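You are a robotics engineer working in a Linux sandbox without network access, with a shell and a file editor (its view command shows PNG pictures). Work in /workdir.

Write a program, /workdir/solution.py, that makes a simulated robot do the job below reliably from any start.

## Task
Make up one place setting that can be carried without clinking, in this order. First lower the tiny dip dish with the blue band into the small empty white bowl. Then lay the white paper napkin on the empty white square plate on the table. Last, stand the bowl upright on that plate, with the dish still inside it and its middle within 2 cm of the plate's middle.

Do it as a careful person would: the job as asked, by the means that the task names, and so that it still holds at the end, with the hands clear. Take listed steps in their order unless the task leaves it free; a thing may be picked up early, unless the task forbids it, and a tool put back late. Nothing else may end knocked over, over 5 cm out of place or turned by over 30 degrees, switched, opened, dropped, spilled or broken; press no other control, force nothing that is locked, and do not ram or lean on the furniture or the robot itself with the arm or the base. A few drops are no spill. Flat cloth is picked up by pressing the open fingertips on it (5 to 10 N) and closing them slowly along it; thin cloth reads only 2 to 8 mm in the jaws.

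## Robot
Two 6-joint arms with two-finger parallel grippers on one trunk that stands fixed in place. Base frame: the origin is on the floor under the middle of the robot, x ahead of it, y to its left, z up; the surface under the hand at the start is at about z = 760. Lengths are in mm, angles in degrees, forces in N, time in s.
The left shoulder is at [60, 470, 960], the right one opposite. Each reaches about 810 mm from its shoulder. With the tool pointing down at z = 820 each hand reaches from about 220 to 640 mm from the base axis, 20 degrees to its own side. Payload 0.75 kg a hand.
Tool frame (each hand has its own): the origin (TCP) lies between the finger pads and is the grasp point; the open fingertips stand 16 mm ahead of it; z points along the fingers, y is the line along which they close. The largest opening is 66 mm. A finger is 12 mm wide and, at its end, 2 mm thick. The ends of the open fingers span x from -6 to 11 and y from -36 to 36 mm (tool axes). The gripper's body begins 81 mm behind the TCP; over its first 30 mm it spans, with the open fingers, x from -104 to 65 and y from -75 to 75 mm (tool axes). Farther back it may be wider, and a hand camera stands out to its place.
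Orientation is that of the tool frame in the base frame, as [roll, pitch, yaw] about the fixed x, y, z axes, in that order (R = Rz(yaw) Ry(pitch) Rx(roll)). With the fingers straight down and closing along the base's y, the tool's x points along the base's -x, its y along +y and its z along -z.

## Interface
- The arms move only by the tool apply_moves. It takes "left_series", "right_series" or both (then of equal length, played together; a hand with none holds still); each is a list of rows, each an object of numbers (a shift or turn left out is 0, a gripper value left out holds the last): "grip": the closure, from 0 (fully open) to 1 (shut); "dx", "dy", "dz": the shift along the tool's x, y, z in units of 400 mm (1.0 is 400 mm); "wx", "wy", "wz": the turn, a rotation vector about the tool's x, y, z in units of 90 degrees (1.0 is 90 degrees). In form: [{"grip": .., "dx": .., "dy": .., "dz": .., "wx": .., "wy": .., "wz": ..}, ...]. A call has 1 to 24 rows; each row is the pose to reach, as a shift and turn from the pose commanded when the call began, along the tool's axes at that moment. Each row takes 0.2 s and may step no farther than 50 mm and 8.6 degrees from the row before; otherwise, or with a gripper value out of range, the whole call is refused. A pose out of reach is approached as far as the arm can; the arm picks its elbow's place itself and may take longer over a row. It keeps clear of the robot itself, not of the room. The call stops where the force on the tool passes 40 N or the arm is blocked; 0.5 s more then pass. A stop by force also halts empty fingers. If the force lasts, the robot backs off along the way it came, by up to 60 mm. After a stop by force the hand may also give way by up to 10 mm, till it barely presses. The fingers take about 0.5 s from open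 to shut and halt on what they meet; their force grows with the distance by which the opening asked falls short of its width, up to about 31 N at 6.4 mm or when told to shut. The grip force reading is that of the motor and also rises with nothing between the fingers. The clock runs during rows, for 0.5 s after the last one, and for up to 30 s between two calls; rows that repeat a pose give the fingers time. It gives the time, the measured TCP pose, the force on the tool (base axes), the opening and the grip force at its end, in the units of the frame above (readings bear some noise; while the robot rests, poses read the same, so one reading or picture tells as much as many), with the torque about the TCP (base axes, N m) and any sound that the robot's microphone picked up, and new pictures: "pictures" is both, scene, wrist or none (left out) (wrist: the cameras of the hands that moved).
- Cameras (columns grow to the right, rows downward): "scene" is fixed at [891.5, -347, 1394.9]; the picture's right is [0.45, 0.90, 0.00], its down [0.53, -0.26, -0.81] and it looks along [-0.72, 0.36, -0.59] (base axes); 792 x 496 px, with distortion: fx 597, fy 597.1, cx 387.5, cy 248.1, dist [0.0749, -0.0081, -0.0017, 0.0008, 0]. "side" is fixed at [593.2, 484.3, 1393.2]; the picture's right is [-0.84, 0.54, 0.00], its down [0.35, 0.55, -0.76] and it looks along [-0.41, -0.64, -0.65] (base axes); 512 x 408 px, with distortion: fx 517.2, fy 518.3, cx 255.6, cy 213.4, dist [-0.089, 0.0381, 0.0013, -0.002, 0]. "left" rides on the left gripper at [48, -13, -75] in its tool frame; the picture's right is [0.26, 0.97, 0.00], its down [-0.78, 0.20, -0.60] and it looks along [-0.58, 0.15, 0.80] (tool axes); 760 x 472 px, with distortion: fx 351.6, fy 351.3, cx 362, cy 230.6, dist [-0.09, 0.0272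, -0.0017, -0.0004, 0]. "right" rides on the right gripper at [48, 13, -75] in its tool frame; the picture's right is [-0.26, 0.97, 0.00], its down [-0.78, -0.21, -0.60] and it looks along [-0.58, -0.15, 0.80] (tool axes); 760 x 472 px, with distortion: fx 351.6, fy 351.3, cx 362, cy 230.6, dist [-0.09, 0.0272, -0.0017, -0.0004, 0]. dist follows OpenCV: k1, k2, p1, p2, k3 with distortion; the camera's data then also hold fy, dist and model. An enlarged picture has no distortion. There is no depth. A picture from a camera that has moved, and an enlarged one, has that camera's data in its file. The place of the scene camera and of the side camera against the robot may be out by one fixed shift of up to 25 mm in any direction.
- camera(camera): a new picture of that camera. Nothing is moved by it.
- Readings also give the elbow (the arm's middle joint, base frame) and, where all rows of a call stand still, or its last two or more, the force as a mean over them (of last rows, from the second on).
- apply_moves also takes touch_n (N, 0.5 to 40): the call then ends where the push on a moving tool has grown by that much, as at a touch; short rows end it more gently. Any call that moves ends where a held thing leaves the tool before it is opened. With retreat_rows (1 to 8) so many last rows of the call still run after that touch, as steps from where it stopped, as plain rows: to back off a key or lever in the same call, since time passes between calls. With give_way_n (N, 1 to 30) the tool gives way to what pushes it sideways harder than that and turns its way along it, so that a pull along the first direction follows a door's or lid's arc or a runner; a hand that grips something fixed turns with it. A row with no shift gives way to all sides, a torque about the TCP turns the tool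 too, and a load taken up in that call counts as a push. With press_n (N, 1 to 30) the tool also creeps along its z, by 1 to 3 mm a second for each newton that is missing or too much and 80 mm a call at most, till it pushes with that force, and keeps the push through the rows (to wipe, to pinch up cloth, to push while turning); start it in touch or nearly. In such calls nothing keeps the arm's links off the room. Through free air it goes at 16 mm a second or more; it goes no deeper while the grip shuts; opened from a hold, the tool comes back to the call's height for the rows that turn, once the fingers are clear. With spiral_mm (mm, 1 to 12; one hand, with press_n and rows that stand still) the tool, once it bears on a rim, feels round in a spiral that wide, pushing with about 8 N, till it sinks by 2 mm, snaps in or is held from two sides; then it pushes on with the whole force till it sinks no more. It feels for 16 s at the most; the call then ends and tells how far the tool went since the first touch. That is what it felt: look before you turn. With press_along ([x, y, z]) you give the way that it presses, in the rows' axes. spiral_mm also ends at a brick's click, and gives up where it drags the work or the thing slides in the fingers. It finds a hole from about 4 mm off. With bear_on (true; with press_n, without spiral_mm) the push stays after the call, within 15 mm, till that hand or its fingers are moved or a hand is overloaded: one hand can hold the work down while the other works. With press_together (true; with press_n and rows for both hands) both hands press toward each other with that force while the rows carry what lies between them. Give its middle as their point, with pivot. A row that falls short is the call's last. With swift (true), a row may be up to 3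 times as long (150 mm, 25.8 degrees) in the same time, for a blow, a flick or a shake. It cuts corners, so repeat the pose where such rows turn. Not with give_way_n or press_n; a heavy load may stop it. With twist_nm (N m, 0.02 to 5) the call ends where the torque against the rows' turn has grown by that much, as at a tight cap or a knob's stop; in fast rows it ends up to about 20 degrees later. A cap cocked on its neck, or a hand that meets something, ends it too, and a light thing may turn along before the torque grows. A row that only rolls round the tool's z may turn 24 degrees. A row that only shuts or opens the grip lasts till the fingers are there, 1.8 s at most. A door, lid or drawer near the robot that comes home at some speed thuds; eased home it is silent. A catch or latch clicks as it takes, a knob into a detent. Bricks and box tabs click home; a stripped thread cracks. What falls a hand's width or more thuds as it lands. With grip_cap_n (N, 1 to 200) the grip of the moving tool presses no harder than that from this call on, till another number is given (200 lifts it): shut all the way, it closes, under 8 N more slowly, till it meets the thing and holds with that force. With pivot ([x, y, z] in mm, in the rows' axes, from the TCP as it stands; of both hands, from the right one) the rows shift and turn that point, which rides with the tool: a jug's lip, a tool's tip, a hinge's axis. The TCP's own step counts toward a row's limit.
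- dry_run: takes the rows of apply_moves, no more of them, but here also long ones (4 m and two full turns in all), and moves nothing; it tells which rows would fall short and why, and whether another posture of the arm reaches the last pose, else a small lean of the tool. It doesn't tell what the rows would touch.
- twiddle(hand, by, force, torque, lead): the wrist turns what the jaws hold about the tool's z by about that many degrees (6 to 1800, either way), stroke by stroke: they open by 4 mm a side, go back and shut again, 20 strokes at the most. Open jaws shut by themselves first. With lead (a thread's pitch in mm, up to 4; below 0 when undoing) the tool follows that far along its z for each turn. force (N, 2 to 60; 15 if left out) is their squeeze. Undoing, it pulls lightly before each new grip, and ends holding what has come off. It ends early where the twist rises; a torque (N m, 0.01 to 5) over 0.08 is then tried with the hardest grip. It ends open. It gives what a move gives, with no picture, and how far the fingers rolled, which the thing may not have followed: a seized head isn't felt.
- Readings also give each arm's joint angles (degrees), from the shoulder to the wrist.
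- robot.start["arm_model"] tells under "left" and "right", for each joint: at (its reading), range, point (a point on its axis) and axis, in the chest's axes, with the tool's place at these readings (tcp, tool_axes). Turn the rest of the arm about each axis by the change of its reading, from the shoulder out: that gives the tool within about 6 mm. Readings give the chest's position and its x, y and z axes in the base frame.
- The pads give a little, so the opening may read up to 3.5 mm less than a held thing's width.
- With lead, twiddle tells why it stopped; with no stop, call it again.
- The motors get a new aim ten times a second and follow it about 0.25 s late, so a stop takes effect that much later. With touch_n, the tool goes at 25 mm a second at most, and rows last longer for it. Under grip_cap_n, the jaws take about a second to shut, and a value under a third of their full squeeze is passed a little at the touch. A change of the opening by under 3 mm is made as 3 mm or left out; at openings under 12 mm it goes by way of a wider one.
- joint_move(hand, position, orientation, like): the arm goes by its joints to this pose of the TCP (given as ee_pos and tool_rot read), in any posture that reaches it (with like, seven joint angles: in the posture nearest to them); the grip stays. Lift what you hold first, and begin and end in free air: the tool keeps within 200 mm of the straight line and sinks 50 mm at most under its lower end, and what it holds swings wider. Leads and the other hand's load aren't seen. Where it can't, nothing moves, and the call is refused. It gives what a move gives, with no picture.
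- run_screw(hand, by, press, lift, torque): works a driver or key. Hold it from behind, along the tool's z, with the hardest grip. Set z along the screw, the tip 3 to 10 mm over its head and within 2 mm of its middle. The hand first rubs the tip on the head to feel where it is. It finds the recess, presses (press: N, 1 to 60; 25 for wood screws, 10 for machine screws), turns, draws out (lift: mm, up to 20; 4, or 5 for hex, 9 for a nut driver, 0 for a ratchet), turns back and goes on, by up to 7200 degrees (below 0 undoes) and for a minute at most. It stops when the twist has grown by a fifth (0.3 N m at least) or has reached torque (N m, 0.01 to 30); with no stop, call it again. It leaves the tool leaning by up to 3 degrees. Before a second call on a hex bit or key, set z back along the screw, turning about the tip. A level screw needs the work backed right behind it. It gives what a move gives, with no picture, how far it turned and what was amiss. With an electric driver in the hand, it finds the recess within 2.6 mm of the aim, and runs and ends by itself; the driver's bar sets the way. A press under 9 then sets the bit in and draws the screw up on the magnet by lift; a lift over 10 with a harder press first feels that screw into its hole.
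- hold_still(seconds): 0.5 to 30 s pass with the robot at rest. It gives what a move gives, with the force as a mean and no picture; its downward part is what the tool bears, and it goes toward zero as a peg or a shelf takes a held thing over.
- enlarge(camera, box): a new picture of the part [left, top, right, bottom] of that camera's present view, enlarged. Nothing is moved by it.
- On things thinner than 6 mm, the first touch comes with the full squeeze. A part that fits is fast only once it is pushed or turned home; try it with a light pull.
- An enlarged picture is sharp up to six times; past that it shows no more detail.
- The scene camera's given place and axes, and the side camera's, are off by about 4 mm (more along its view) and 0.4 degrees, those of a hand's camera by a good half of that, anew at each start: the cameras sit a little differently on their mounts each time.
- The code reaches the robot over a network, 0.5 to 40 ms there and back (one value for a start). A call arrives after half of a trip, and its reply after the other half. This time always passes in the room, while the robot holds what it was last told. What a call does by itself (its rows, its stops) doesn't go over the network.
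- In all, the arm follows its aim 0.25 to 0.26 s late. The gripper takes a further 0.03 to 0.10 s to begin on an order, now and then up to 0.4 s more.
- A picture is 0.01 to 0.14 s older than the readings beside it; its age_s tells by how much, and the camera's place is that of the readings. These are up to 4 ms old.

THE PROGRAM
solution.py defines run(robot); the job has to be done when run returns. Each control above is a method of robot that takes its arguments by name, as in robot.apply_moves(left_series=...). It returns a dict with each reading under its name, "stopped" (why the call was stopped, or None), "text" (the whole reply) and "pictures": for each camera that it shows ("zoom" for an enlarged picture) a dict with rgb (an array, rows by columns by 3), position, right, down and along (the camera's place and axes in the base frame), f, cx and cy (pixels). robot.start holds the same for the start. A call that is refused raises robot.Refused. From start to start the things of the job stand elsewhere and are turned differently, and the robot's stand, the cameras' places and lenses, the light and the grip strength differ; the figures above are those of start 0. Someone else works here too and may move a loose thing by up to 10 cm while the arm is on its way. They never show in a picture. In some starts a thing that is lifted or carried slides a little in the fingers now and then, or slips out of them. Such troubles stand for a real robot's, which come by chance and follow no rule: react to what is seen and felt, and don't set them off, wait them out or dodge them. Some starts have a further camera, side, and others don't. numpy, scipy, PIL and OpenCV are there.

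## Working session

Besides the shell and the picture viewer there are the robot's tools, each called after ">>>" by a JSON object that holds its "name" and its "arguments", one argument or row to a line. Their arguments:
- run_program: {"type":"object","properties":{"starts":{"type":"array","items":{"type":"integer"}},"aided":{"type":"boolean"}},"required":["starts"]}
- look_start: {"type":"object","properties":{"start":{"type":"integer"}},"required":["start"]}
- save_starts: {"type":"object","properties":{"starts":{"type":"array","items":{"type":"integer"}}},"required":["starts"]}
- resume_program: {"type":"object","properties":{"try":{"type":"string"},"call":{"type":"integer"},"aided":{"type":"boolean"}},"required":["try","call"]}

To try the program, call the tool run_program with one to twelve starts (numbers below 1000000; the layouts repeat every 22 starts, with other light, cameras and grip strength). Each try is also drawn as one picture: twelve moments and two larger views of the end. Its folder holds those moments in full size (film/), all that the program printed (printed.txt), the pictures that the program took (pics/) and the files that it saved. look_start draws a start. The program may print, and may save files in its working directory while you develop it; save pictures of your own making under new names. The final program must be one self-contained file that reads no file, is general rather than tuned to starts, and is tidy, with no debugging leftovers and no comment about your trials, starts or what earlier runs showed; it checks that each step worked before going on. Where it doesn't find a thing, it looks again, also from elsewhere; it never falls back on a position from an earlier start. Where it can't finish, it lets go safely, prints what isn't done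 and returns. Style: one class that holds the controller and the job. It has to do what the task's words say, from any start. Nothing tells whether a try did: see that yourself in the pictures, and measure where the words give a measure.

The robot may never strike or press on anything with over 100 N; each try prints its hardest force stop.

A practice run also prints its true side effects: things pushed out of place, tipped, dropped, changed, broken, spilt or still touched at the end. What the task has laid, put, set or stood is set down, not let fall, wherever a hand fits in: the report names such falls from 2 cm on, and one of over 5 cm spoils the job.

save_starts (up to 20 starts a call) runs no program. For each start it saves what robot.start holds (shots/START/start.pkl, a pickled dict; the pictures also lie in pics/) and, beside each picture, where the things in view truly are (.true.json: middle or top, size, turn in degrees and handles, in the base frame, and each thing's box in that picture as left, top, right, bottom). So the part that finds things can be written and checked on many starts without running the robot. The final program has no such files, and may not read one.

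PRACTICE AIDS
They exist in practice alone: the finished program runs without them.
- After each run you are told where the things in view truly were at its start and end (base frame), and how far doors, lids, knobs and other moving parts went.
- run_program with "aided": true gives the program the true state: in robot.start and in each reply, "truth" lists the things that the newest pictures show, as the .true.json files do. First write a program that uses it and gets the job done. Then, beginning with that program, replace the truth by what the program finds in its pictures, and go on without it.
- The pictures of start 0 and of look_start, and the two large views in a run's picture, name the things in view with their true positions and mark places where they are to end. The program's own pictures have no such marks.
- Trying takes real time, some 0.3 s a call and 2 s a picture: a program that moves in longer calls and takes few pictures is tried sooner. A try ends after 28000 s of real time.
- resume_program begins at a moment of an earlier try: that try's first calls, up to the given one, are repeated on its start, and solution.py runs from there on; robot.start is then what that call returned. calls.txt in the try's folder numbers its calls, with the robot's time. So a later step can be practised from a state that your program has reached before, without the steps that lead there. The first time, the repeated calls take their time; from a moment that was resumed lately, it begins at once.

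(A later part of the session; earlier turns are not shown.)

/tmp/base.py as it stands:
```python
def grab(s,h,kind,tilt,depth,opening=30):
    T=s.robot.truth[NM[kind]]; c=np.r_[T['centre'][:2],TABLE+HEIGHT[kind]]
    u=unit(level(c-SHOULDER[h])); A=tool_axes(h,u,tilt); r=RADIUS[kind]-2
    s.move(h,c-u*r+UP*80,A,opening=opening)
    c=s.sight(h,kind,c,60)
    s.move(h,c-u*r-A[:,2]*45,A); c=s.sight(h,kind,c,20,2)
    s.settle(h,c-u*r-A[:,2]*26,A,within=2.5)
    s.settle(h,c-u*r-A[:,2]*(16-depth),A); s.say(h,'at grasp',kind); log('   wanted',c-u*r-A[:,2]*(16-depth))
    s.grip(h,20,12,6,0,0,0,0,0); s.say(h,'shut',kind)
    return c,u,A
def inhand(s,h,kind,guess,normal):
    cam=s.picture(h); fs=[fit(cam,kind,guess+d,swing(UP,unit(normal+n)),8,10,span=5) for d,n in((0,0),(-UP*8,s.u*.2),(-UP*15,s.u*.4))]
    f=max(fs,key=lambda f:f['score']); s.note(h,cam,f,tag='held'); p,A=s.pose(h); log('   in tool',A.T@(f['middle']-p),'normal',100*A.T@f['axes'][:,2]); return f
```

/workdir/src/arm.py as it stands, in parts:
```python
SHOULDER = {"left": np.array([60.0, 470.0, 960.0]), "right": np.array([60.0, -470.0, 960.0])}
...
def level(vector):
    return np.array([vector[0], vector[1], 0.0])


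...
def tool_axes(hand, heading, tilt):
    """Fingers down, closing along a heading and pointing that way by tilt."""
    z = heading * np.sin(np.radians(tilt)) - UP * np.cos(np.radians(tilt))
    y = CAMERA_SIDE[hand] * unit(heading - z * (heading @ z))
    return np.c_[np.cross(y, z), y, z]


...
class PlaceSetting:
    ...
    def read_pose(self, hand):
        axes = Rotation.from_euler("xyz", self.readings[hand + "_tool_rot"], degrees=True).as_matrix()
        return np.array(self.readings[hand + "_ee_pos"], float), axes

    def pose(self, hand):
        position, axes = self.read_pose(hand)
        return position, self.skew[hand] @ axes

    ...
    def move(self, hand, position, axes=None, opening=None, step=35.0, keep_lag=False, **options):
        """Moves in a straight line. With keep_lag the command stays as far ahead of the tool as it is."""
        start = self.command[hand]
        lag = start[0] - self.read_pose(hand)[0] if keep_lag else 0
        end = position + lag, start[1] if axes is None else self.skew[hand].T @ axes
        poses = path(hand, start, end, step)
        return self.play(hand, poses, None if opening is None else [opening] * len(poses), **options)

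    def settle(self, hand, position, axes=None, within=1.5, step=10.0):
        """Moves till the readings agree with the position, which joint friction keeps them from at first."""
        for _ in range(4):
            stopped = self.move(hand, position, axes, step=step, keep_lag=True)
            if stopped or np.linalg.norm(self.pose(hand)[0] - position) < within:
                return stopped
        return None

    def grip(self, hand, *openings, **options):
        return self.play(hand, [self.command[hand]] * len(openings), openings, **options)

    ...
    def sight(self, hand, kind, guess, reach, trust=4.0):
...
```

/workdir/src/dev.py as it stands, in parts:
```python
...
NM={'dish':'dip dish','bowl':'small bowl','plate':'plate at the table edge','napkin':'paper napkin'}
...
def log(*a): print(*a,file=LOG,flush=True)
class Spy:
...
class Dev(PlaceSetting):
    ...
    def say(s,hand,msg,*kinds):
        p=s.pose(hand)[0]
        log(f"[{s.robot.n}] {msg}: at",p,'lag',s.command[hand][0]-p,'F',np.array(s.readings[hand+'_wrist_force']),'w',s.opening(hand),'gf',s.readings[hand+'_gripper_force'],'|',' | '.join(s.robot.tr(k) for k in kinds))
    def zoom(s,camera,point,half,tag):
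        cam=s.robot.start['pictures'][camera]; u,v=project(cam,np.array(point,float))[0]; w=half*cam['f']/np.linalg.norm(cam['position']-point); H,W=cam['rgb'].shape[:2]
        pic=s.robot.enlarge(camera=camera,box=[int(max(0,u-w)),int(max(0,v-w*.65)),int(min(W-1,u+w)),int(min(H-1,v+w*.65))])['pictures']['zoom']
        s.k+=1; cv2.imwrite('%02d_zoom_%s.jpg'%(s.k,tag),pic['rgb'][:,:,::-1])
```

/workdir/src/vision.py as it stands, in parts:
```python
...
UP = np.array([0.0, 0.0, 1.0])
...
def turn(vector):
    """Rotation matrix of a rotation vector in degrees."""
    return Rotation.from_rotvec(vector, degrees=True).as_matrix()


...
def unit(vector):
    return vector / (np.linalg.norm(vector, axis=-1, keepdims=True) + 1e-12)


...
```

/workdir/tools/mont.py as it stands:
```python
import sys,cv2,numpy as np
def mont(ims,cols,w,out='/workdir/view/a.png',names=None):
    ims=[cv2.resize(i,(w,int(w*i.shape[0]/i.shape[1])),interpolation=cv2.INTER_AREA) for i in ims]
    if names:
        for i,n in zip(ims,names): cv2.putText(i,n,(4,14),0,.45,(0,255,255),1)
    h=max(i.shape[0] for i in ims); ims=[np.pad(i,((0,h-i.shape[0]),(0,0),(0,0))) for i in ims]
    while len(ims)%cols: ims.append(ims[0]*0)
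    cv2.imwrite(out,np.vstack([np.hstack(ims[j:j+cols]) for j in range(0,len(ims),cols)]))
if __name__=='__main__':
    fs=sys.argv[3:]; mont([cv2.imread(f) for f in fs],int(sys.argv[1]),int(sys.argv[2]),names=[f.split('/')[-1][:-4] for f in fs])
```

```bash
cd /workdir/runs/008_start2; cat > ../../tools/lg <<'E'
#!/bin/bash
sed -e 's/spread.*//' -e 's/  */ /g' -e 's/\[ /[/g' -e 's/\.0\([],]\)/\1/g' -e 's/; the commanded pose.*//' -e 's/the force on the tool changed by as much as was asked/touch/' "$@" | cut -c1-210
E
chmod +x ../../tools/lg; ../../tools/lg log.txt | tail -n +6; python3 ../../tools/mont.py 4 400 0[45]*.jpg *zoom*.jpg
```

```text
 03_left_held dish score 0.71 shown 0.55 [552.5 148.9 813.1] tilt [-1.7 1.6] 
 in tool [5. 40.4 16.6] normal [3.9 20.2 -97.9]
 04_left_dish dish score 0.67 shown 0.55 [353. 162.6 896.4] tilt [6.5 6.6] 
 04_left_dish bowl score 0.30 shown 0.29 [355.1 163.1 817.4] tilt [0. 0.1] 
[15] hover: at [320.7 189. 912. ] lag [-2. -1. 8.] F [12. -12.3 -2.1] w 2.9 gf 33.9 | dish [349 167 885] tilt 11 yaw -12.0 z [860, 910] | bowl [355 161 788] tilt 0 yaw 150.0 z [760, 817]
 05_left_dish dish score 0.72 shown 0.55 [355.1 162.2 873.2] tilt [4.2 6.2] 
 05_left_dish bowl score 0.28 shown 0.27 [355.6 161.5 812.5] tilt [0.1 0. ] 
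[18] hover: at [323. 189. 886.4] lag [-1.5 2.2 -6.7] F [0.6 -2.4 6.3] w 2.9 gf 33.2 | dish [352 166 860] tilt 9 yaw -13.0 z [837, 883] | bowl [355 161 788] tilt 0 yaw 150.0 z [760, 817]
[19] above: at [325.4 187.7 856. ] lag [-2.2 1.1 -6.4] F [1.4 -3.1 6.7] w 2.9 gf 32.8 | dish [354 165 830] tilt 9 yaw -13.0 z [806, 853] | bowl [355 161 788] tilt 0 yaw 150.0 z [760, 817]
[20] down: at [325.8 187.2 851.5] lag [-2.6 1.6 -5.9] F [1. -3.1 6.5] w 2.9 gf 33.1 | dish [355 164 825] tilt 9 yaw -13.0 z [802, 849] | bowl [355 161 788] tilt 0 yaw 150.0 z [760, 817]
[21] down: at [326.1 187. 847.7] lag [-2.9 1.8 -6.1] F [1.6 -3.1 6.6] w 2.9 gf 32.6 | dish [355 164 822] tilt 9 yaw -12.0 z [798, 845] | bowl [355 161 788] tilt 0 yaw 150.0 z [760, 817]
[22] down: at [325.7 187.1 843.3] lag [-2.5 1.7 -5.7] F [2.7 -1.6 6.4] w 2.9 gf 33.0 | dish [355 164 817] tilt 9 yaw -12.0 z [793, 840] | bowl [355 161 788] tilt 0 yaw 150.0 z [760, 817]
[23] down: at [325.8 186.9 839.9] lag [-2.6 1.9 -6.3] F [2.1 -2.1 6.3] w 2.9 gf 32.7 | dish [355 164 813] tilt 9 yaw -12.0 z [790, 837] | bowl [355 161 788] tilt 0 yaw 150.0 z [760, 817]
[24] down: at [326. 186.8 835.5] lag [-2.8 2. -5.9] F [2.5 -1.4 6.2] w 2.9 gf 33.2 | dish [355 164 809] tilt 9 yaw -12.0 z [786, 833] | bowl [355 161 788] tilt 0 yaw 150.0 z [760, 817]
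[25] down: at [326.2 186.8 831.8] lag [-3. 2. -6.2] F [2. -1.2 6.1] w 2.9 gf 33.7 | dish [356 164 805] tilt 9 yaw -12.0 z [782, 829] | bowl [355 161 788] tilt 0 yaw 150.0 z [760, 817]
[26] down: at [326.3 186.7 827.3] lag [-3.1 2.1 -5.7] F [2.1 -2.2 5.5] w 2.9 gf 33.1 | dish [356 164 801] tilt 9 yaw -12.0 z [778, 825] | bowl [355 161 788] tilt 0 yaw 150.0 z [760, 817]
[27] down: at [326.5 186.6 823.8] lag [-3.3 2.2 -6.2] F [2.4 -1.3 6.5] w 2.9 gf 32.8 | dish [356 164 798] tilt 9 yaw -12.0 z [774, 821] | bowl [355 161 788] tilt 0 yaw 150.0 z [760, 817]
[28] down: at [326.3 186.5 819.5] lag [-3.1 2.3 -5.9] F [1.6 -3. 6. ] w 2.9 gf 32.5 | dish [356 164 793] tilt 9 yaw -12.0 z [770, 817] | bowl [355 162 788] tilt 0 yaw 150.0 z [760, 817]
[29] down: at [327. 185.7 817.5] lag [-3.8 3.1 -7.9] F [1.1 -2.3 9.8] w 2.9 gf 32.9 | dish [357 163 791] tilt 8 yaw -12.0 z [768, 814] | bowl [357 162 788] tilt 0 yaw 149.0 z [760, 817]
[30] down: at [327.8 184.6 816.8] lag [-4.6 4.2 -11.2] F [0.4 -2.7 17.9] w 2.9 gf 32.9 | dish [357 162 791] tilt 8 yaw -12.0 z [769, 814] | bowl [358 161 788] tilt 0 yaw 149.0 z [760, 817]
[32] open: at [327.6 184.5 817. ] lag [-4.4 4.3 -11.4] F [-2.5 1. 0.6] w 7.7 gf 1.0 | dish [356 162 791] tilt 6 yaw -13.0 z [770, 812] | bowl [357 161 789] tilt 2 yaw 147.0 z [758, 820]
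[33] up: at [323.4 189.9 824.5] lag [3.2 -4.4 12.5] F [-1.9 0.8 -10.5] w 7.7 gf 0.3 | dish [349 170 789] tilt 15 yaw -11.0 z [760, 819] | bowl [352 167 788] tilt 0 yaw 147.0 z [760, 817]
[34] away: at [318. 196.1 873.1] lag [2.5 -3.2 11.3] F [0. 0.3 -10.8] w 7.5 gf 0.0 | dish [349 170 789] tilt 15 yaw -12.0 z [759, 818] | bowl [352 167 788] tilt 0 yaw 147.0 z [760, 817]
== napkin 60 5
 08_right_plate plate score 0.86 shown 0.67 [392.9 -66.9 779.2] tilt [0.2 1.3] 
[42] above: at [440.7 -239.5 796.5] lag [-2.8 -5. -8.7] F [4. 2.6 6.8] w 60.1 gf 0.0 | napkin [440, -240, 761] top 764.0 open 1.0 [[379, -205, 760], [399, -297, 760], [495, -279, 760], [477, -186, 761]]
 STOP 43 stopped in row 7 (right hand): touch
[43] touch: at [440.5 -239.7 777.6] lag [0. 0. 0.] F [-6.4 -3.4 -1.2] w 60.1 gf 0.0 | napkin [440, -240, 761] top 763.0 open 1.0 [[378, -205, 760], [398, -297, 760], [495, -279, 760], [477, -186, 761]]
[44] pinched: at [445.9 -236.6 776.8] lag [-5.4 -3.1 0.8] F [1.9 1. 10.9] w 0.3 gf 1.7 | napkin [469, -222, 761] top 767.0 open 1.0 [[408, -188, 765], [429, -278, 760], [525, -260, 760], [505, -168, 761]]
[46] lifted: at [437. -241.2 826.5] lag [8.9 4.6 25.3] F [-0.9 -1.2 -10.3] w 0.0 gf 0.0 | napkin [462, -227, 761] top 768.0 open 1.0 [[400, -193, 762], [422, -284, 760], [517, -266, 760], [498, -173, 761]]
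[48] low: at [445.1 -237.1 799.3] lag [0.8 0.5 2.5] F [2.5 2.4 6. ] w 0.0 gf 0.0 | napkin [462, -227, 761] top 768.0 open 1.0 [[400, -193, 762], [422, -284, 760], [517, -266, 760], [498, -173, 761]]
 STOP 49 stopped in row 8 (right hand): touch
[49] touch: at [445.7 -236.7 776.9] lag [0. 0. 0.] F [-0.8 0.6 0.7] w 0.0 gf 0.1 | napkin [463, -226, 761] top 769.0 open 1.0 [[401, -192, 763], [423, -283, 760], [518, -265, 760], [499, -172, 761]]
[50] opened: at [450.9 -233.8 778.9] lag [-5.2 -2.9 -2. ] F [0.9 -0.5 9.5] w 60.1 gf 0.1 | napkin [443, -237, 761] top 769.0 open 1.0 [[381, -204, 763], [403, -294, 760], [498, -276, 761], [479, -183, 761]]
[52] away: at [438.8 -240.9 861.1] lag [7.1 4.3 25.7] F [-2.2 -1.2 -9.5] w 60.5 gf 0.1 | napkin [435, -243, 761] top 768.0 open 1.0 [[373, -208, 762], [394, -299, 760], [489, -282, 760], [471, -189, 761]]
== napkin 40 3
[55] above: at [434.7 -243.9 796.1] lag [0.1 1.9 1.8] F [4.9 2.2 5.9] w 40.4 gf 0.1 | napkin [435, -243, 761] top 768.0 open 1.0 [[373, -208, 762], [394, -299, 760], [489, -282, 760], [471, -189, 761]]
 STOP 56 stopped in row 7 (right hand): touch
[56] touch: at [433.8 -243.7 777.4] lag [0. 0. 0.] F [-4.1 -1.3 -0.6] w 36.7 gf 0.1 | napkin [433, -243, 761] top 768.0 open 1.0 [[372, -209, 762], [393, -300, 760], [488, -283, 760], [469, -190, 761]]
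[57] pinched: at [438.2 -241.2 776.9] lag [-4.4 -2.5 0.5] F [-1.1 -1.3 12.8] w 1.8 gf 18.6 | napkin [439, -243, 768] top 797.0 open 0.56 [[401, -227, 797], [414, -285, 769], [478, -286, 770], [458, -196, 761]]
[59] lifted: at [429.5 -246. 826.8] lag [8.8 4.8 25.1] F [-1.7 -0.7 -9.7] w 1.7 gf 19.1 | napkin [430, -248, 812] top 845.0 open 0.51 [[390, -230, 844], [405, -286, 787], [471, -289, 817], [447, -203, 796]]
[61] low: at [438. -241.5 799.3] lag [0.3 0.3 2.6] F [4.3 1.8 5.8] w 1.7 gf 18.4 | napkin [439, -243, 785] top 817.0 open 0.5 [[397, -226, 816], [414, -281, 760], [480, -284, 790], [457, -198, 770]]
 STOP 62 stopped in row 8 (right hand): touch
[62] touch: at [438.3 -241. 777. ] lag [0. 0. 0.] F [-7. -3.8 0.1] w 1.7 gf 18.9 | napkin [439, -243, 767] top 797.0 open 0.57 [[401, -227, 797], [411, -284, 762], [477, -287, 769], [458, -196, 761]]
[63] opened: at [443.5 -238.7 777.4] lag [-5.2 -2.3 -0.4] F [5.9 1.9 8.3] w 39.5 gf 0.1 | napkin [432, -247, 767] top 795.0 open 0.66 [[390, -217, 793], [400, -291, 761], [470, -294, 768], [459, -201, 760]]
[65] away: at [431.4 -245.2 864.9] lag [6.9 4. 22. ] F [-2.5 -1.5 -9.9] w 39.8 gf 0.0 | napkin [426, -250, 767] top 795.0 open 0.65 [[385, -223, 793], [394, -293, 760], [463, -298, 768], [452, -205, 761]]
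== napkin 25 0
[68] above: at [425.5 -250.2 801.4] lag [1.6 -0.6 0.3] F [4.1 2.2 5.8] w 24.8 gf 0.0 | napkin [426, -250, 767] top 795.0 open 0.65 [[385, -223, 793], [394, -293, 760], [463, -298, 768], [452, -205, 761]]
 STOP 69 stopped in row 9 (right hand): touch
[69] touch: at [426.5 -250. 776.9] lag [0. 0. 0.] F [-6.5 -4.1 0.5] w 25.0 gf 0.4 | napkin [426, -250, 767] top 795.0 open 0.65 [[385, -222, 794], [394, -292, 761], [463, -297, 769], [452, -205, 761]]
[70] pinched: at [430.7 -247.4 776.8] lag [-4.2 -2.6 0.1] F [2.7 1.2 11.7] w 1.7 gf 33.1 | napkin [431, -248, 769] top 797.0 open 0.44 [[389, -235, 793], [409, -282, 770], [473, -281, 777], [449, -209, 763]]
[72] lifted: at [422. -252.2 828.5] lag [8.7 4.8 23.3] F [-2.3 -2.1 -9.1] w 1.7 gf 33.4 | napkin [422, -254, 819] top 849.0 open 0.45 [[381, -240, 846], [399, -288, 806], [465, -286, 825], [441, -216, 803]]
[74] low: at [430.3 -247.7 800.2] lag [0.4 0.3 1.6] F [4.7 2.2 7.4] w 1.7 gf 32.9 | napkin [431, -249, 790] top 820.0 open 0.45 [[388, -235, 816], [408, -283, 778], [473, -281, 797], [450, -211, 775]]
 STOP 75 stopped in row 8 (right hand): touch
[75] touch: at [430.4 -247.6 777. ] lag [0. 0. 0.] F [-5.8 -3.5 0.4] w 1.7 gf 33.3 | napkin [431, -248, 769] top 797.0 open 0.45 [[389, -235, 793], [408, -282, 769], [474, -280, 777], [450, -210, 764]]
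[76] opened: at [430.8 -247.9 777.1] lag [-0.4 0.3 -0.1] F [2.6 1.1 0.1] w 25.1 gf 0.2 | napkin [432, -247, 769] top 800.0 open 0.63 [[396, -222, 800], [398, -288, 767], [478, -286, 772], [455, -203, 770]]
[78] away: at [426.7 -249.3 872.6] lag [4. 1.9 14.2] F [-1.4 -1. -10.1] w 25.1 gf 0.1 | napkin [429, -249, 769] top 799.0 open 0.55 [[390, -229, 798], [397, -286, 765], [474, -287, 773], [450, -207, 763]]
```

View /workdir/view/a.png

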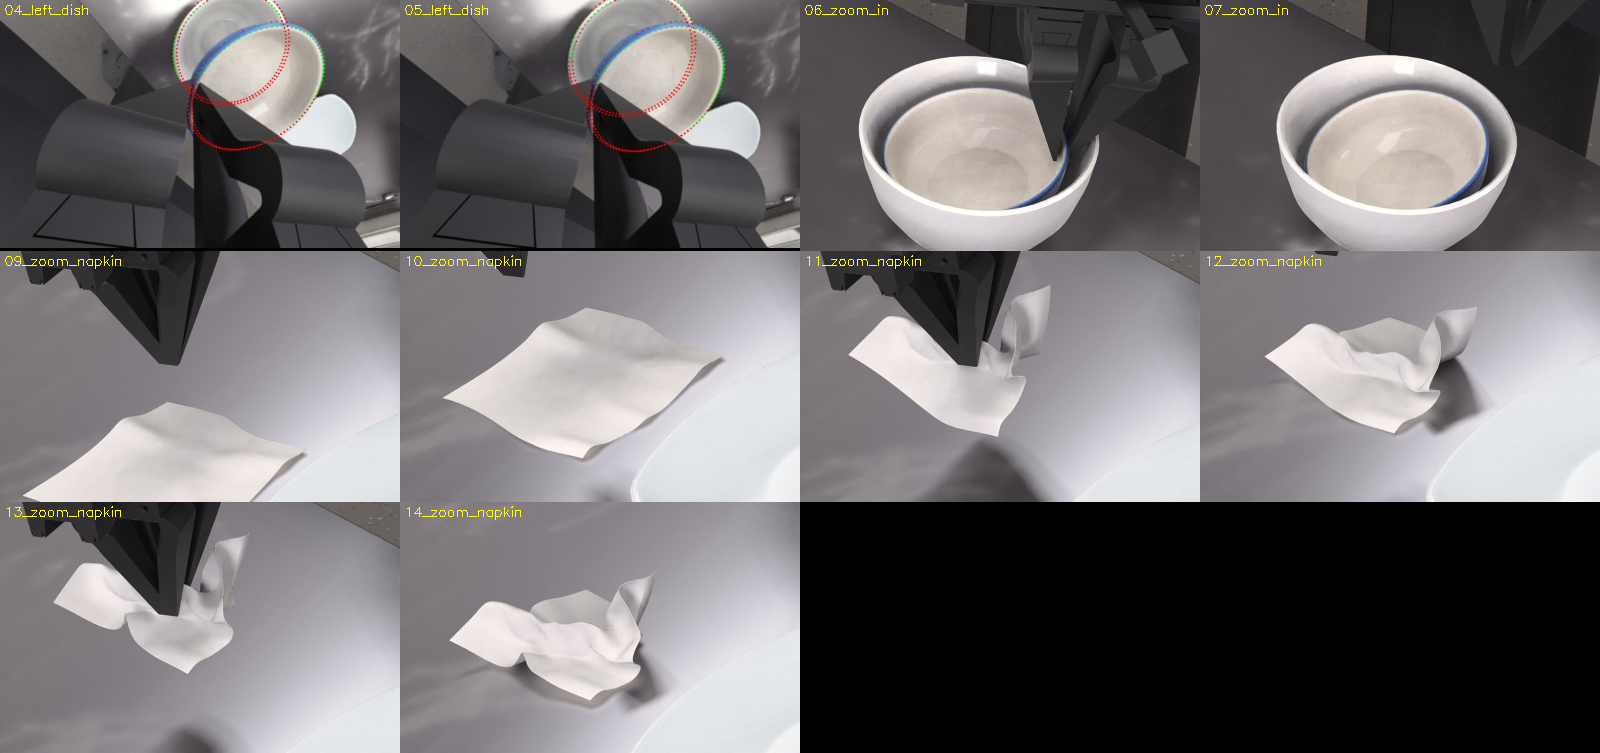

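```bash
cd /workdir; cat /tmp/base.py > /tmp/body.py; cat >> /tmp/body.py <<'E'
VAR={2:('mid',18),6:('corner',22),3:('across',22),7:('along',22),8:('straddle',28),0:('mid',12)}
KEY={(556,144):2,(568,-110):6,(558,-11):3,(512,-120):7,(531,22):8,(514,39):0}
def run(robot):
    s=Dev(Spy(robot)); h='right'; T=s.robot.truth
    mode,w=VAR[KEY[tuple(int(v) for v in T['dip dish']['centre'][:2])]]; log('== napkin',mode,w)
    s.move('left',np.array([280,450,1020.]))
    pl=np.r_[T[NM['plate']]['centre'][:2],780.]; A=tool_axes(h,unit(level(pl-SHOULDER[h])),0)
    s.move(h,pl-A@[-50,0,170],A,opening=66); pl=s.sight(h,'plate',pl,40)
    c=np.array(T['paper napkin']['centre']); u=unit(level(c-SHOULDER[h])); A=tool_axes(h,u,0)
    s.move(h,c-A@[-25,0,110],A); c=s.sight(h,'napkin',c,40,.5)
    e=turn(UP*11)@[1,0,0]; e=max([turn(UP*90*k)@e for k in range(4)],key=lambda v:v@u)
    dg=max([turn(UP*(45+90*k))@e for k in range(4)],key=lambda v:v@u)
    off,head={'mid':(0*e,e),'corner':(-dg*45,dg),'across':(-e*33,e),'along':(np.cross(UP,e)*38,e),'straddle':(-e*42,e)}[mode]
    A=tool_axes(h,head,0); g=c+off
    s.move(h,g+UP*70,A,opening=w); s.settle(h,g+UP*35,A,within=2.5)
    s.move(h,s.command[h][0]-UP*50,step=4,touch_n=3); s.say(h,'touch','napkin')
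    s.grip(h,*[w]*6,*np.linspace(w,0,12),0,0,0,0,press_n=6); s.say(h,'pinched','napkin')
    s.grip(h,0,0); s.command[h]=s.read_pose(h); p=s.pose(h)[0]
    s.move(h,p+UP*135-off*.5,step=10); s.zoom('scene',s.pose(h)[0]-UP*50,110,'napkin'); s.say(h,'lifted','napkin')
    q=pl+off; q[2]=p[2]+10
    s.move(h,q+UP*115-off*1.5,step=15); s.move(h,q+UP*15,step=8); s.say(h,'low','napkin')
    s.move(h,s.command[h][0]-UP*50,step=4,touch_n=3); s.say(h,'touch','napkin')
    s.grip(h,0,0,0,*np.linspace(0,w+8,12),w+8,w+8,press_n=5)
    s.say(h,'opened','napkin'); s.command[h]=s.read_pose(h)
    s.move(h,q+UP*130,step=10); s.zoom('scene',pl,130,'napkin'); s.say(h,'away','napkin','plate')
E
cat src/vision.py src/arm.py src/dev.py /tmp/body.py > solution.py
```

```text
(no output)
```

>>> {"name": "run_program", "arguments": {
  "starts": [2,6,3,7,8,0],
  "aided": true
}}

```text
start 2: the program ran to its end; ended at 48 s after 18 calls; force stops 0; side effects: none; picture: runs/009_start2/film.png
truly, at the start (base frame, mm): dip dish middle [556.0, 144.0, 775.0], turned -7.0 degrees; small bowl middle [355.0, 161.0, 788.0], turned 150.0 degrees; paper napkin middle [440.0, -240.0, 761.0], its own corners [[379.0, -205.0, 760.0], [399.0, -297.0, 760.0], [495.0, -279.0, 760.0], [477.0, -186.0, 761.0]], 100% lying open; plate at the table edge middle [398.0, -68.0, 770.0], turned -171.0 degrees; wrapper roller handle middle [308.0, 370.0, 817.0], turned to -0.0 degrees (shut 0.0, open 30.0); dough disc middle [462.0, 428.0, 765.0]; wrapper roller middle [291.0, 494.0, 780.0], turned to 0.0 degrees (shut 0.0, open 360.0); dough disc middle [397.0, 505.0, 765.0]
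truly, at the end (base frame, mm): dip dish middle [556.0, 144.0, 775.0], turned -7.0 degrees; small bowl middle [355.0, 161.0, 788.0], turned 150.0 degrees; paper napkin middle [440.0, -244.0, 763.0], its own corners [[382.0, -209.0, 763.0], [409.0, -299.0, 761.0], [481.0, -290.0, 763.0], [479.0, -195.0, 761.0]], 93% lying open; plate at the table edge middle [390.0, -72.0, 770.0], turned -171.0 degrees; wrapper roller handle middle [308.0, 370.0, 817.0], turned to -0.0 degrees (shut 0.0, open 30.0); wrapper roller middle [291.0, 494.0, 780.0], turned to 0.0 degrees (shut 0.0, open 360.0); dough disc middle [397.0, 505.0, 765.0]; wrapper roller swivel middle [276.0, 629.0, 781.0], turned to 0.0 degrees (shut 0.0, open 360.0); dough disc middle [462.0, 428.0, 765.0]; dough piece middle [602.0, 571.0, 772.0]; dough piece middle [616.0, 597.0, 773.0]; dumpling middle [793.0, -227.0, 773.0]
truly, parts that move: wrapper roller handle turns from 0 (shut) to 30 (open) degrees: -0 at the start, -0 to -0 on the way, -0 at the end; wrapper roller turns from 0 (shut) to 360 (open) degrees: 0 at the start, 0 to 0 on the way, 0 at the end; wrapper roller swivel turns from 0 (shut) to 360 (open) degrees: 0 at the start, 0 to 0 on the way, 0 at the end

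start 6: the program ran to its end; ended at 45 s after 19 calls; force stops 0; side effects: none; picture: runs/009_start6/film.png
truly, at the start (base frame, mm): dip dish middle [568.0, -110.0, 775.0], turned -129.0 degrees; small bowl middle [422.0, 139.0, 788.0], turned -149.0 degrees; paper napkin middle [390.0, -340.0, 761.0], its own corners [[329.0, -305.0, 760.0], [349.0, -397.0, 760.0], [445.0, -379.0, 760.0], [427.0, -286.0, 761.0]], 100% lying open; plate at the table edge middle [340.0, -160.0, 770.0], turned -71.0 degrees; wrapper roller handle middle [259.0, 270.0, 817.0], turned to -0.0 degrees (shut 0.0, open 30.0); dough disc middle [412.0, 328.0, 765.0]; wrapper roller middle [241.0, 394.0, 780.0], turned to 0.0 degrees (shut 0.0, open 360.0); dough disc middle [347.0, 405.0, 765.0]; dumpling middle [705.0, -334.0, 774.0]; flour bowl middle [727.0, 133.0, 790.0], turned -90.0 degrees
truly, at the end (base frame, mm): dip dish middle [568.0, -110.0, 775.0], turned -129.0 degrees; small bowl middle [422.0, 139.0, 788.0], turned -149.0 degrees; paper napkin middle [387.0, -335.0, 761.0], its own corners [[324.0, -304.0, 760.0], [353.0, -389.0, 761.0], [444.0, -372.0, 760.0], [421.0, -280.0, 761.0]], 100% lying open; plate at the table edge middle [343.0, -169.0, 770.0], turned -79.0 degrees; wrapper roller middle [241.0, 394.0, 780.0], turned to 0.0 degrees (shut 0.0, open 360.0); wrapper roller swivel middle [226.0, 529.0, 781.0], turned to 0.0 degrees (shut 0.0, open 360.0); dough disc middle [347.0, 405.0, 765.0]; wrapper roller handle middle [259.0, 270.0, 817.0], turned to -0.0 degrees (shut 0.0, open 30.0); dough disc middle [412.0, 328.0, 765.0]; dough piece middle [552.0, 471.0, 772.0]; dough piece middle [566.0, 497.0, 773.0]; finished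 dumpling wrapper middle [331.0, 738.0, 769.0], its own corners [[302.0, 768.0, 769.0], [303.0, 710.0, 769.0], [361.0, 708.0, 770.0], [360.0, 767.0, 769.0]], 100% lying open; finished dumpling wrapper middle [336.0, 744.0, 770.0], its own corners [[308.0, 773.0, 770.0], [308.0, 717.0, 770.0], [365.0, 715.0, 770.0], [364.0, 772.0, 771.0]], 100% lying open; finished dumpling wrapper middle [373.0, 745.0, 774.0], its own corners [[346.0, 773.0, 776.0], [345.0, 718.0, 773.0], [404.0, 722.0, 776.0], [401.0, 773.0, 775.0]], 100% lying open; plate of wrappers middle [327.0, 754.0, 770.0], turned -88.0 degrees; finished dumpling wrapper middle [329.0, 760.0, 772.0], its own corners [[298.0, 791.0, 770.0], [298.0, 730.0, 772.0], [361.0, 728.0, 771.0], [360.0, 790.0, 772.0]], 100% lying open
truly, parts that move: wrapper roller handle turns from 0 (shut) to 30 (open) degrees: -0 at the start, -0 to -0 on the way, -0 at the end; wrapper roller turns from 0 (shut) to 360 (open) degrees: 0 at the start, 0 to 0 on the way, 0 at the end; wrapper roller swivel turns from 0 (shut) to 360 (open) degrees: 0 at the start, 0 to 0 on the way, 0 at the end

start 3: the program ran to its end; ended at 47 s after 19 calls; force stops 0; side effects: none; picture: runs/009_start3/film.png
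truly, at the start (base frame, mm): dip dish middle [558.0, -11.0, 775.0], turned -145.0 degrees; small bowl middle [281.0, 63.0, 788.0], turned 122.0 degrees; paper napkin middle [390.0, -340.0, 761.0], its own corners [[329.0, -305.0, 760.0], [349.0, -397.0, 760.0], [445.0, -379.0, 760.0], [427.0, -286.0, 761.0]], 100% lying open; plate at the table edge middle [358.0, -142.0, 770.0], turned -89.0 degrees; wrapper roller handle middle [258.0, 270.0, 817.0], turned to -0.0 degrees (shut 0.0, open 30.0); dough disc middle [412.0, 328.0, 765.0]; wrapper roller middle [241.0, 394.0, 780.0], turned to 0.0 degrees (shut 0.0, open 360.0); dough disc middle [347.0, 405.0, 765.0]
truly, at the end (base frame, mm): dip dish middle [558.0, -11.0, 775.0], turned -145.0 degrees; small bowl middle [281.0, 63.0, 788.0], turned 122.0 degrees; paper napkin middle [395.0, -339.0, 761.0], its own corners [[333.0, -306.0, 760.0], [355.0, -394.0, 770.0], [451.0, -377.0, 760.0], [431.0, -284.0, 761.0]], 100% lying open; plate at the table edge middle [449.0, -132.0, 770.0], turned -91.0 degrees; wrapper roller middle [241.0, 394.0, 780.0], turned to 0.0 degrees (shut 0.0, open 360.0); wrapper roller swivel middle [226.0, 529.0, 781.0], turned to 0.0 degrees (shut 0.0, open 360.0); dough disc middle [347.0, 405.0, 765.0]; wrapper roller handle middle [258.0, 270.0, 817.0], turned to -0.0 degrees (shut 0.0, open 30.0); dough disc middle [412.0, 328.0, 765.0]; dough piece middle [552.0, 471.0, 772.0]; dough piece middle [566.0, 497.0, 773.0]; finished dumpling wrapper middle [331.0, 738.0, 769.0], its own corners [[302.0, 768.0, 769.0], [303.0, 710.0, 769.0], [361.0, 708.0, 770.0], [360.0, 767.0, 769.0]], 100% lying open; finished dumpling wrapper middle [336.0, 744.0, 770.0], its own corners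 [[307.0, 773.0, 770.0], [308.0, 717.0, 770.0], [364.0, 715.0, 770.0], [364.0, 772.0, 771.0]], 100% lying open; finished dumpling wrapper middle [373.0, 746.0, 774.0], its own corners [[346.0, 774.0, 776.0], [345.0, 718.0, 773.0], [404.0, 722.0, 776.0], [401.0, 773.0, 775.0]], 100% lying open; plate of wrappers middle [327.0, 754.0, 770.0], turned -88.0 degrees; finished dumpling wrapper middle [329.0, 760.0, 772.0], its own corners [[298.0, 791.0, 770.0], [298.0, 730.0, 772.0], [361.0, 728.0, 771.0], [360.0, 790.0, 772.0]], 100% lying open
truly, parts that move: wrapper roller handle turns from 0 (shut) to 30 (open) degrees: -0 at the start, -0 to -0 on the way, -0 at the end; wrapper roller turns from 0 (shut) to 360 (open) degrees: 0 at the start, 0 to 0 on the way, 0 at the end; wrapper roller swivel turns from 0 (shut) to 360 (open) degrees: 0 at the start, 0 to 0 on the way, 0 at the end

start 7: the program ran to its end; ended at 43 s after 21 calls; force stops 0; side effects: none; picture: runs/009_start7/film.png
truly, at the start (base frame, mm): dip dish middle [512.0, -120.0, 775.0], turned 138.0 degrees; small bowl middle [390.0, 131.0, 788.0], turned -135.0 degrees; paper napkin middle [390.0, -340.0, 761.0], its own corners [[329.0, -305.0, 760.0], [349.0, -397.0, 760.0], [445.0, -379.0, 760.0], [427.0, -286.0, 761.0]], 100% lying open; plate at the table edge middle [308.0, -102.0, 770.0], turned 65.0 degrees; wrapper roller handle middle [259.0, 270.0, 817.0], turned to -0.0 degrees (shut 0.0, open 30.0); dough disc middle [412.0, 328.0, 765.0]; wrapper roller middle [241.0, 394.0, 780.0], turned to 0.0 degrees (shut 0.0, open 360.0)
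truly, at the end (base frame, mm): dip dish middle [512.0, -120.0, 775.0], turned 138.0 degrees; small bowl middle [390.0, 131.0, 788.0], turned -135.0 degrees; paper napkin middle [297.0, -107.0, 772.0], its own corners [[268.0, -62.0, 769.0], [296.0, -151.0, 771.0], [343.0, -151.0, 770.0], [327.0, -57.0, 769.0]], 75% lying open; plate at the table edge middle [308.0, -102.0, 770.0], turned 65.0 degrees; wrapper roller middle [241.0, 394.0, 780.0], turned to 0.0 degrees (shut 0.0, open 360.0); wrapper roller swivel middle [226.0, 529.0, 781.0], turned to 0.0 degrees (shut 0.0, open 360.0); dough disc middle [347.0, 405.0, 765.0]; wrapper roller handle middle [259.0, 270.0, 817.0], turned to -0.0 degrees (shut 0.0, open 30.0); dough disc middle [412.0, 328.0, 765.0]; finished dumpling wrapper middle [373.0, 745.0, 774.0], its own corners [[346.0, 773.0, 776.0], [345.0, 718.0, 773.0], [404.0, 722.0, 776.0], [401.0, 773.0, 775.0]], 100% lying open; plate of wrappers middle [327.0, 754.0, 770.0], turned -88.0 degrees; dough piece middle [608.0, 483.0, 771.0]; dough piece middle [632.0, 552.0, 773.0]
truly, parts that move: wrapper roller handle turns from 0 (shut) to 30 (open) degrees: -0 at the start, -0 to -0 on the way, -0 at the end; wrapper roller turns from 0 (shut) to 360 (open) degrees: 0 at the start, 0 to 0 on the way, 0 at the end; wrapper roller swivel turns from 0 (shut) to 360 (open) degrees: 0 at the start, 0 to 0 on the way, 0 at the end

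start 8: the program ran to its end; ended at 41 s after 19 calls; force stops 0; side effects: none; picture: runs/009_start8/film.png
truly, at the start (base frame, mm): dip dish middle [531.0, 22.0, 775.0], turned 41.0 degrees; small bowl middle [388.0, 74.0, 788.0], turned -25.0 degrees; paper napkin middle [390.0, -340.0, 761.0], its own corners [[329.0, -305.0, 760.0], [349.0, -397.0, 760.0], [445.0, -379.0, 760.0], [427.0, -286.0, 761.0]], 100% lying open; plate at the table edge middle [345.0, -145.0, 770.0], turned 179.0 degrees; wrapper roller handle middle [259.0, 270.0, 817.0], turned to -0.0 degrees (shut 0.0, open 30.0); dough disc middle [412.0, 328.0, 765.0]; wrapper roller middle [241.0, 394.0, 780.0], turned to 0.0 degrees (shut 0.0, open 360.0); dough disc middle [347.0, 405.0, 765.0]; dumpling middle [705.0, -334.0, 774.0]
truly, at the end (base frame, mm): dip dish middle [531.0, 22.0, 775.0], turned 41.0 degrees; small bowl middle [388.0, 74.0, 788.0], turned -25.0 degrees; paper napkin middle [360.0, -149.0, 772.0], its own corners [[301.0, -115.0, 768.0], [316.0, -197.0, 779.0], [410.0, -193.0, 776.0], [398.0, -100.0, 776.0]], 95% lying open; plate at the table edge middle [339.0, -147.0, 770.0], turned 179.0 degrees; wrapper roller middle [241.0, 394.0, 780.0], turned to 0.0 degrees (shut 0.0, open 360.0); wrapper roller swivel middle [226.0, 529.0, 781.0], turned to 0.0 degrees (shut 0.0, open 360.0); dough disc middle [347.0, 405.0, 765.0]; wrapper roller handle middle [259.0, 270.0, 817.0], turned to -0.0 degrees (shut 0.0, open 30.0); dough disc middle [412.0, 328.0, 765.0]; dough piece middle [552.0, 471.0, 772.0]; dough piece middle [566.0, 497.0, 773.0]; finished dumpling wrapper middle [331.0, 738.0, 769.0], its own corners [[302.0, 768.0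, 769.0], [303.0, 710.0, 769.0], [361.0, 708.0, 770.0], [360.0, 767.0, 769.0]], 100% lying open; finished dumpling wrapper middle [336.0, 744.0, 770.0], its own corners [[308.0, 773.0, 770.0], [308.0, 717.0, 770.0], [365.0, 715.0, 770.0], [364.0, 772.0, 771.0]], 100% lying open; finished dumpling wrapper middle [373.0, 745.0, 774.0], its own corners [[346.0, 773.0, 776.0], [345.0, 718.0, 773.0], [404.0, 722.0, 776.0], [401.0, 773.0, 775.0]], 100% lying open; plate of wrappers middle [327.0, 754.0, 770.0], turned -88.0 degrees; finished dumpling wrapper middle [329.0, 760.0, 772.0], its own corners [[298.0, 791.0, 770.0], [298.0, 730.0, 772.0], [361.0, 728.0, 771.0], [360.0, 790.0, 772.0]], 100% lying open
truly, parts that move: wrapper roller handle turns from 0 (shut) to 30 (open) degrees: -0 at the start, -0 to -0 on the way, -0 at the end; wrapper roller turns from 0 (shut) to 360 (open) degrees: 0 at the start, 0 to 0 on the way, 0 at the end; wrapper roller swivel turns from 0 (shut) to 360 (open) degrees: 0 at the start, 0 to 0 on the way, 0 at the end

start 0: the program ran to its end; ended at 40 s after 18 calls; force stops 0; side effects: none; picture: runs/009_start0/film.png
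truly, at the start (base frame, mm): dip dish middle [514.0, 39.0, 775.0], turned -154.0 degrees; small bowl middle [364.0, 113.0, 788.0], turned -164.0 degrees; paper napkin middle [390.0, -340.0, 761.0], its own corners [[329.0, -305.0, 760.0], [349.0, -397.0, 760.0], [445.0, -379.0, 760.0], [427.0, -286.0, 761.0]], 100% lying open; plate at the table edge middle [335.0, -156.0, 770.0], turned 84.0 degrees; wrapper roller handle middle [259.0, 270.0, 817.0], turned to -0.0 degrees (shut 0.0, open 30.0); dough disc middle [412.0, 328.0, 765.0]; wrapper roller middle [241.0, 394.0, 780.0], turned to 0.0 degrees (shut 0.0, open 360.0); dough disc middle [347.0, 405.0, 765.0]
truly, at the end (base frame, mm): dip dish middle [514.0, 39.0, 775.0], turned -154.0 degrees; small bowl middle [364.0, 113.0, 788.0], turned -164.0 degrees; paper napkin middle [397.0, -340.0, 761.0], its own corners [[337.0, -304.0, 760.0], [356.0, -397.0, 760.0], [452.0, -380.0, 760.0], [435.0, -287.0, 761.0]], 100% lying open; plate at the table edge middle [329.0, -157.0, 770.0], turned 82.0 degrees; wrapper roller middle [241.0, 394.0, 780.0], turned to 0.0 degrees (shut 0.0, open 360.0); wrapper roller swivel middle [226.0, 529.0, 781.0], turned to 0.0 degrees (shut 0.0, open 360.0); dough disc middle [347.0, 405.0, 765.0]; wrapper roller handle middle [259.0, 270.0, 817.0], turned to -0.0 degrees (shut 0.0, open 30.0); dough disc middle [412.0, 328.0, 765.0]; dough piece middle [552.0, 471.0, 772.0]; finished dumpling wrapper middle [331.0, 738.0, 769.0], its own corners [[302.0, 768.0, 769.0], [303.0, 710.0, 769.0], [361.0, 708.0, 770.0], [360.0, 767.0, 769.0]], 100% lying open; finished dumpling wrapper middle [336.0, 744.0, 770.0], its own corners [[308.0, 773.0, 770.0], [308.0, 717.0,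 770.0], [365.0, 715.0, 770.0], [364.0, 772.0, 771.0]], 100% lying open; finished dumpling wrapper middle [373.0, 745.0, 774.0], its own corners [[346.0, 773.0, 776.0], [345.0, 718.0, 773.0], [404.0, 722.0, 776.0], [401.0, 773.0, 775.0]], 100% lying open; plate of wrappers middle [327.0, 754.0, 770.0], turned -88.0 degrees; finished dumpling wrapper middle [329.0, 760.0, 772.0], its own corners [[298.0, 791.0, 770.0], [298.0, 730.0, 772.0], [361.0, 728.0, 771.0], [360.0, 790.0, 772.0]], 100% lying open; finished dumpling wrapper middle [316.0, 781.0, 771.0], its own corners [[288.0, 810.0, 772.0], [285.0, 752.0, 770.0], [347.0, 756.0, 772.0], [346.0, 809.0, 771.0]], 100% lying open
truly, parts that move: wrapper roller handle turns from 0 (shut) to 30 (open) degrees: -0 at the start, -0 to -0 on the way, -0 at the end; wrapper roller turns from 0 (shut) to 360 (open) degrees: 0 at the start, 0 to 0 on the way, 0 at the end; wrapper roller swivel turns from 0 (shut) to 360 (open) degrees: 0 at the start, 0 to 0 on the way, 0 at the end
```

```bash
cd /workdir/runs; for i in 2 6 3 7 8 0; do ../tools/lg 009_start$i/log.txt | grep -E "==|pinched|lifted|away" | sed -e 's/\[\[.*\]\]//' -e 's/lag[^F]*//' -e 's/| plate.*//'; done; python3 ../tools/mont.py 4 380 $(for i in 2 6 3 7 8 0; do ls 009_start$i/*zoom*.jpg; done)
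```

```text
== napkin mid 18
[9] pinched: at [443.8 -234.6 776.8] F [-6.5 -4.6 10.3] w 1.8 gf 0.1 | napkin [450, -238, 764] top 782.0 open 0.92 
[12] lifted: at [436.6 -237.7 885. ] F [-2.2 -0.9 -10. ] w 0.0 gf 25.6 | napkin [440, -244, 763] top 779.0 open 0.93 
[18] away: at [391.5 -73.1 883.4] F [-1.5 -1.8 -8.8] w 26.4 gf 0.2 | napkin [440, -244, 763] top 779.0 open 0.93  
== napkin corner 22
[10] pinched: at [363.7 -386.8 775.2] F [-4.5 -2.7 12. ] w 1.4 gf 0.1 | napkin [393, -335, 761] top 768.0 open 1.0 
[13] lifted: at [370.7 -370.6 893.7] F [-0.7 -1.1 -10.9] w 0.0 gf 19.9 | napkin [387, -335, 761] top 766.0 open 1.0 
[19] away: at [318.2 -228.6 898. ] F [-0.9 -0.2 -10.5] w 30.4 gf 0.0 | napkin [387, -335, 761] top 766.0 open 1.0  | pl
== napkin across 22
[10] pinched: at [361. -349. 776.8] F [-5. -1.8 11.1] w 0.0 gf 25.5 | napkin [402, -336, 761] top 776.0 open 1.0 
[13] lifted: at [371. -348.4 896.2] F [-0.8 0.3 -9.6] w 0.0 gf 25.4 | napkin [395, -339, 761] top 770.0 open 1.0 
[19] away: at [326.1 -159.1 896.7] F [0.3 -1.3 -8.3] w 30.3 gf 0.0 | napkin [395, -339, 761] top 770.0 open 1.0  | plat
== napkin along 22
[12] pinched: at [386.1 -295.7 777. ] F [-1. -1.2 12.1] w 1.5 gf 19.2 | napkin [394, -336, 763] top 775.0 open 0.94 
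[15] lifted: at [385.1 -316.6 895.3] F [-2.5 0.1 -9.5] w 1.5 gf 19.7 | napkin [394, -354, 859] top 885.0 open 0.43 
[21] away: at [294.2 -58.4 890.9] F [-1.2 -3.3 -9.6] w 30.6 gf 0.1 | napkin [297, -107, 772] top 781.0 open 0.75  
== napkin straddle 28
[10] pinched: at [345. -348.6 777. ] F [-5.3 -2.1 11.4] w 1.5 gf 31.6 | napkin [382, -345, 762] top 774.0 open 0.96 
[13] lifted: at [360.8 -346.4 895.5] F [-1.1 0. -11. ] w 1.4 gf 32.3 | napkin [361, -343, 840] top 888.0 open 0.19 
[19] away: at [300.6 -159.1 895.2] F [-2.1 -0.8 -9.7] w 36.1 gf 0.0 | napkin [360, -149, 772] top 779.0 open 0.95  | pl
== napkin mid 12
[9] pinched: at [389.3 -343.9 777.6] F [-3.1 -0.5 11. ] w 0.0 gf 23.9 | napkin [402, -338, 761] top 766.0 open 1.0 
[12] lifted: at [384.4 -345.8 897.5] F [-0.7 -0.2 -8.9] w 0.0 gf 23.9 | napkin [397, -340, 761] top 764.0 open 1.0 
[18] away: at [335. -167.2 897.7] F [-0.6 -0.9 -7.8] w 21.2 gf 0.1 | napkin [397, -340, 761] top 764.0 open 1.0  | plat
```

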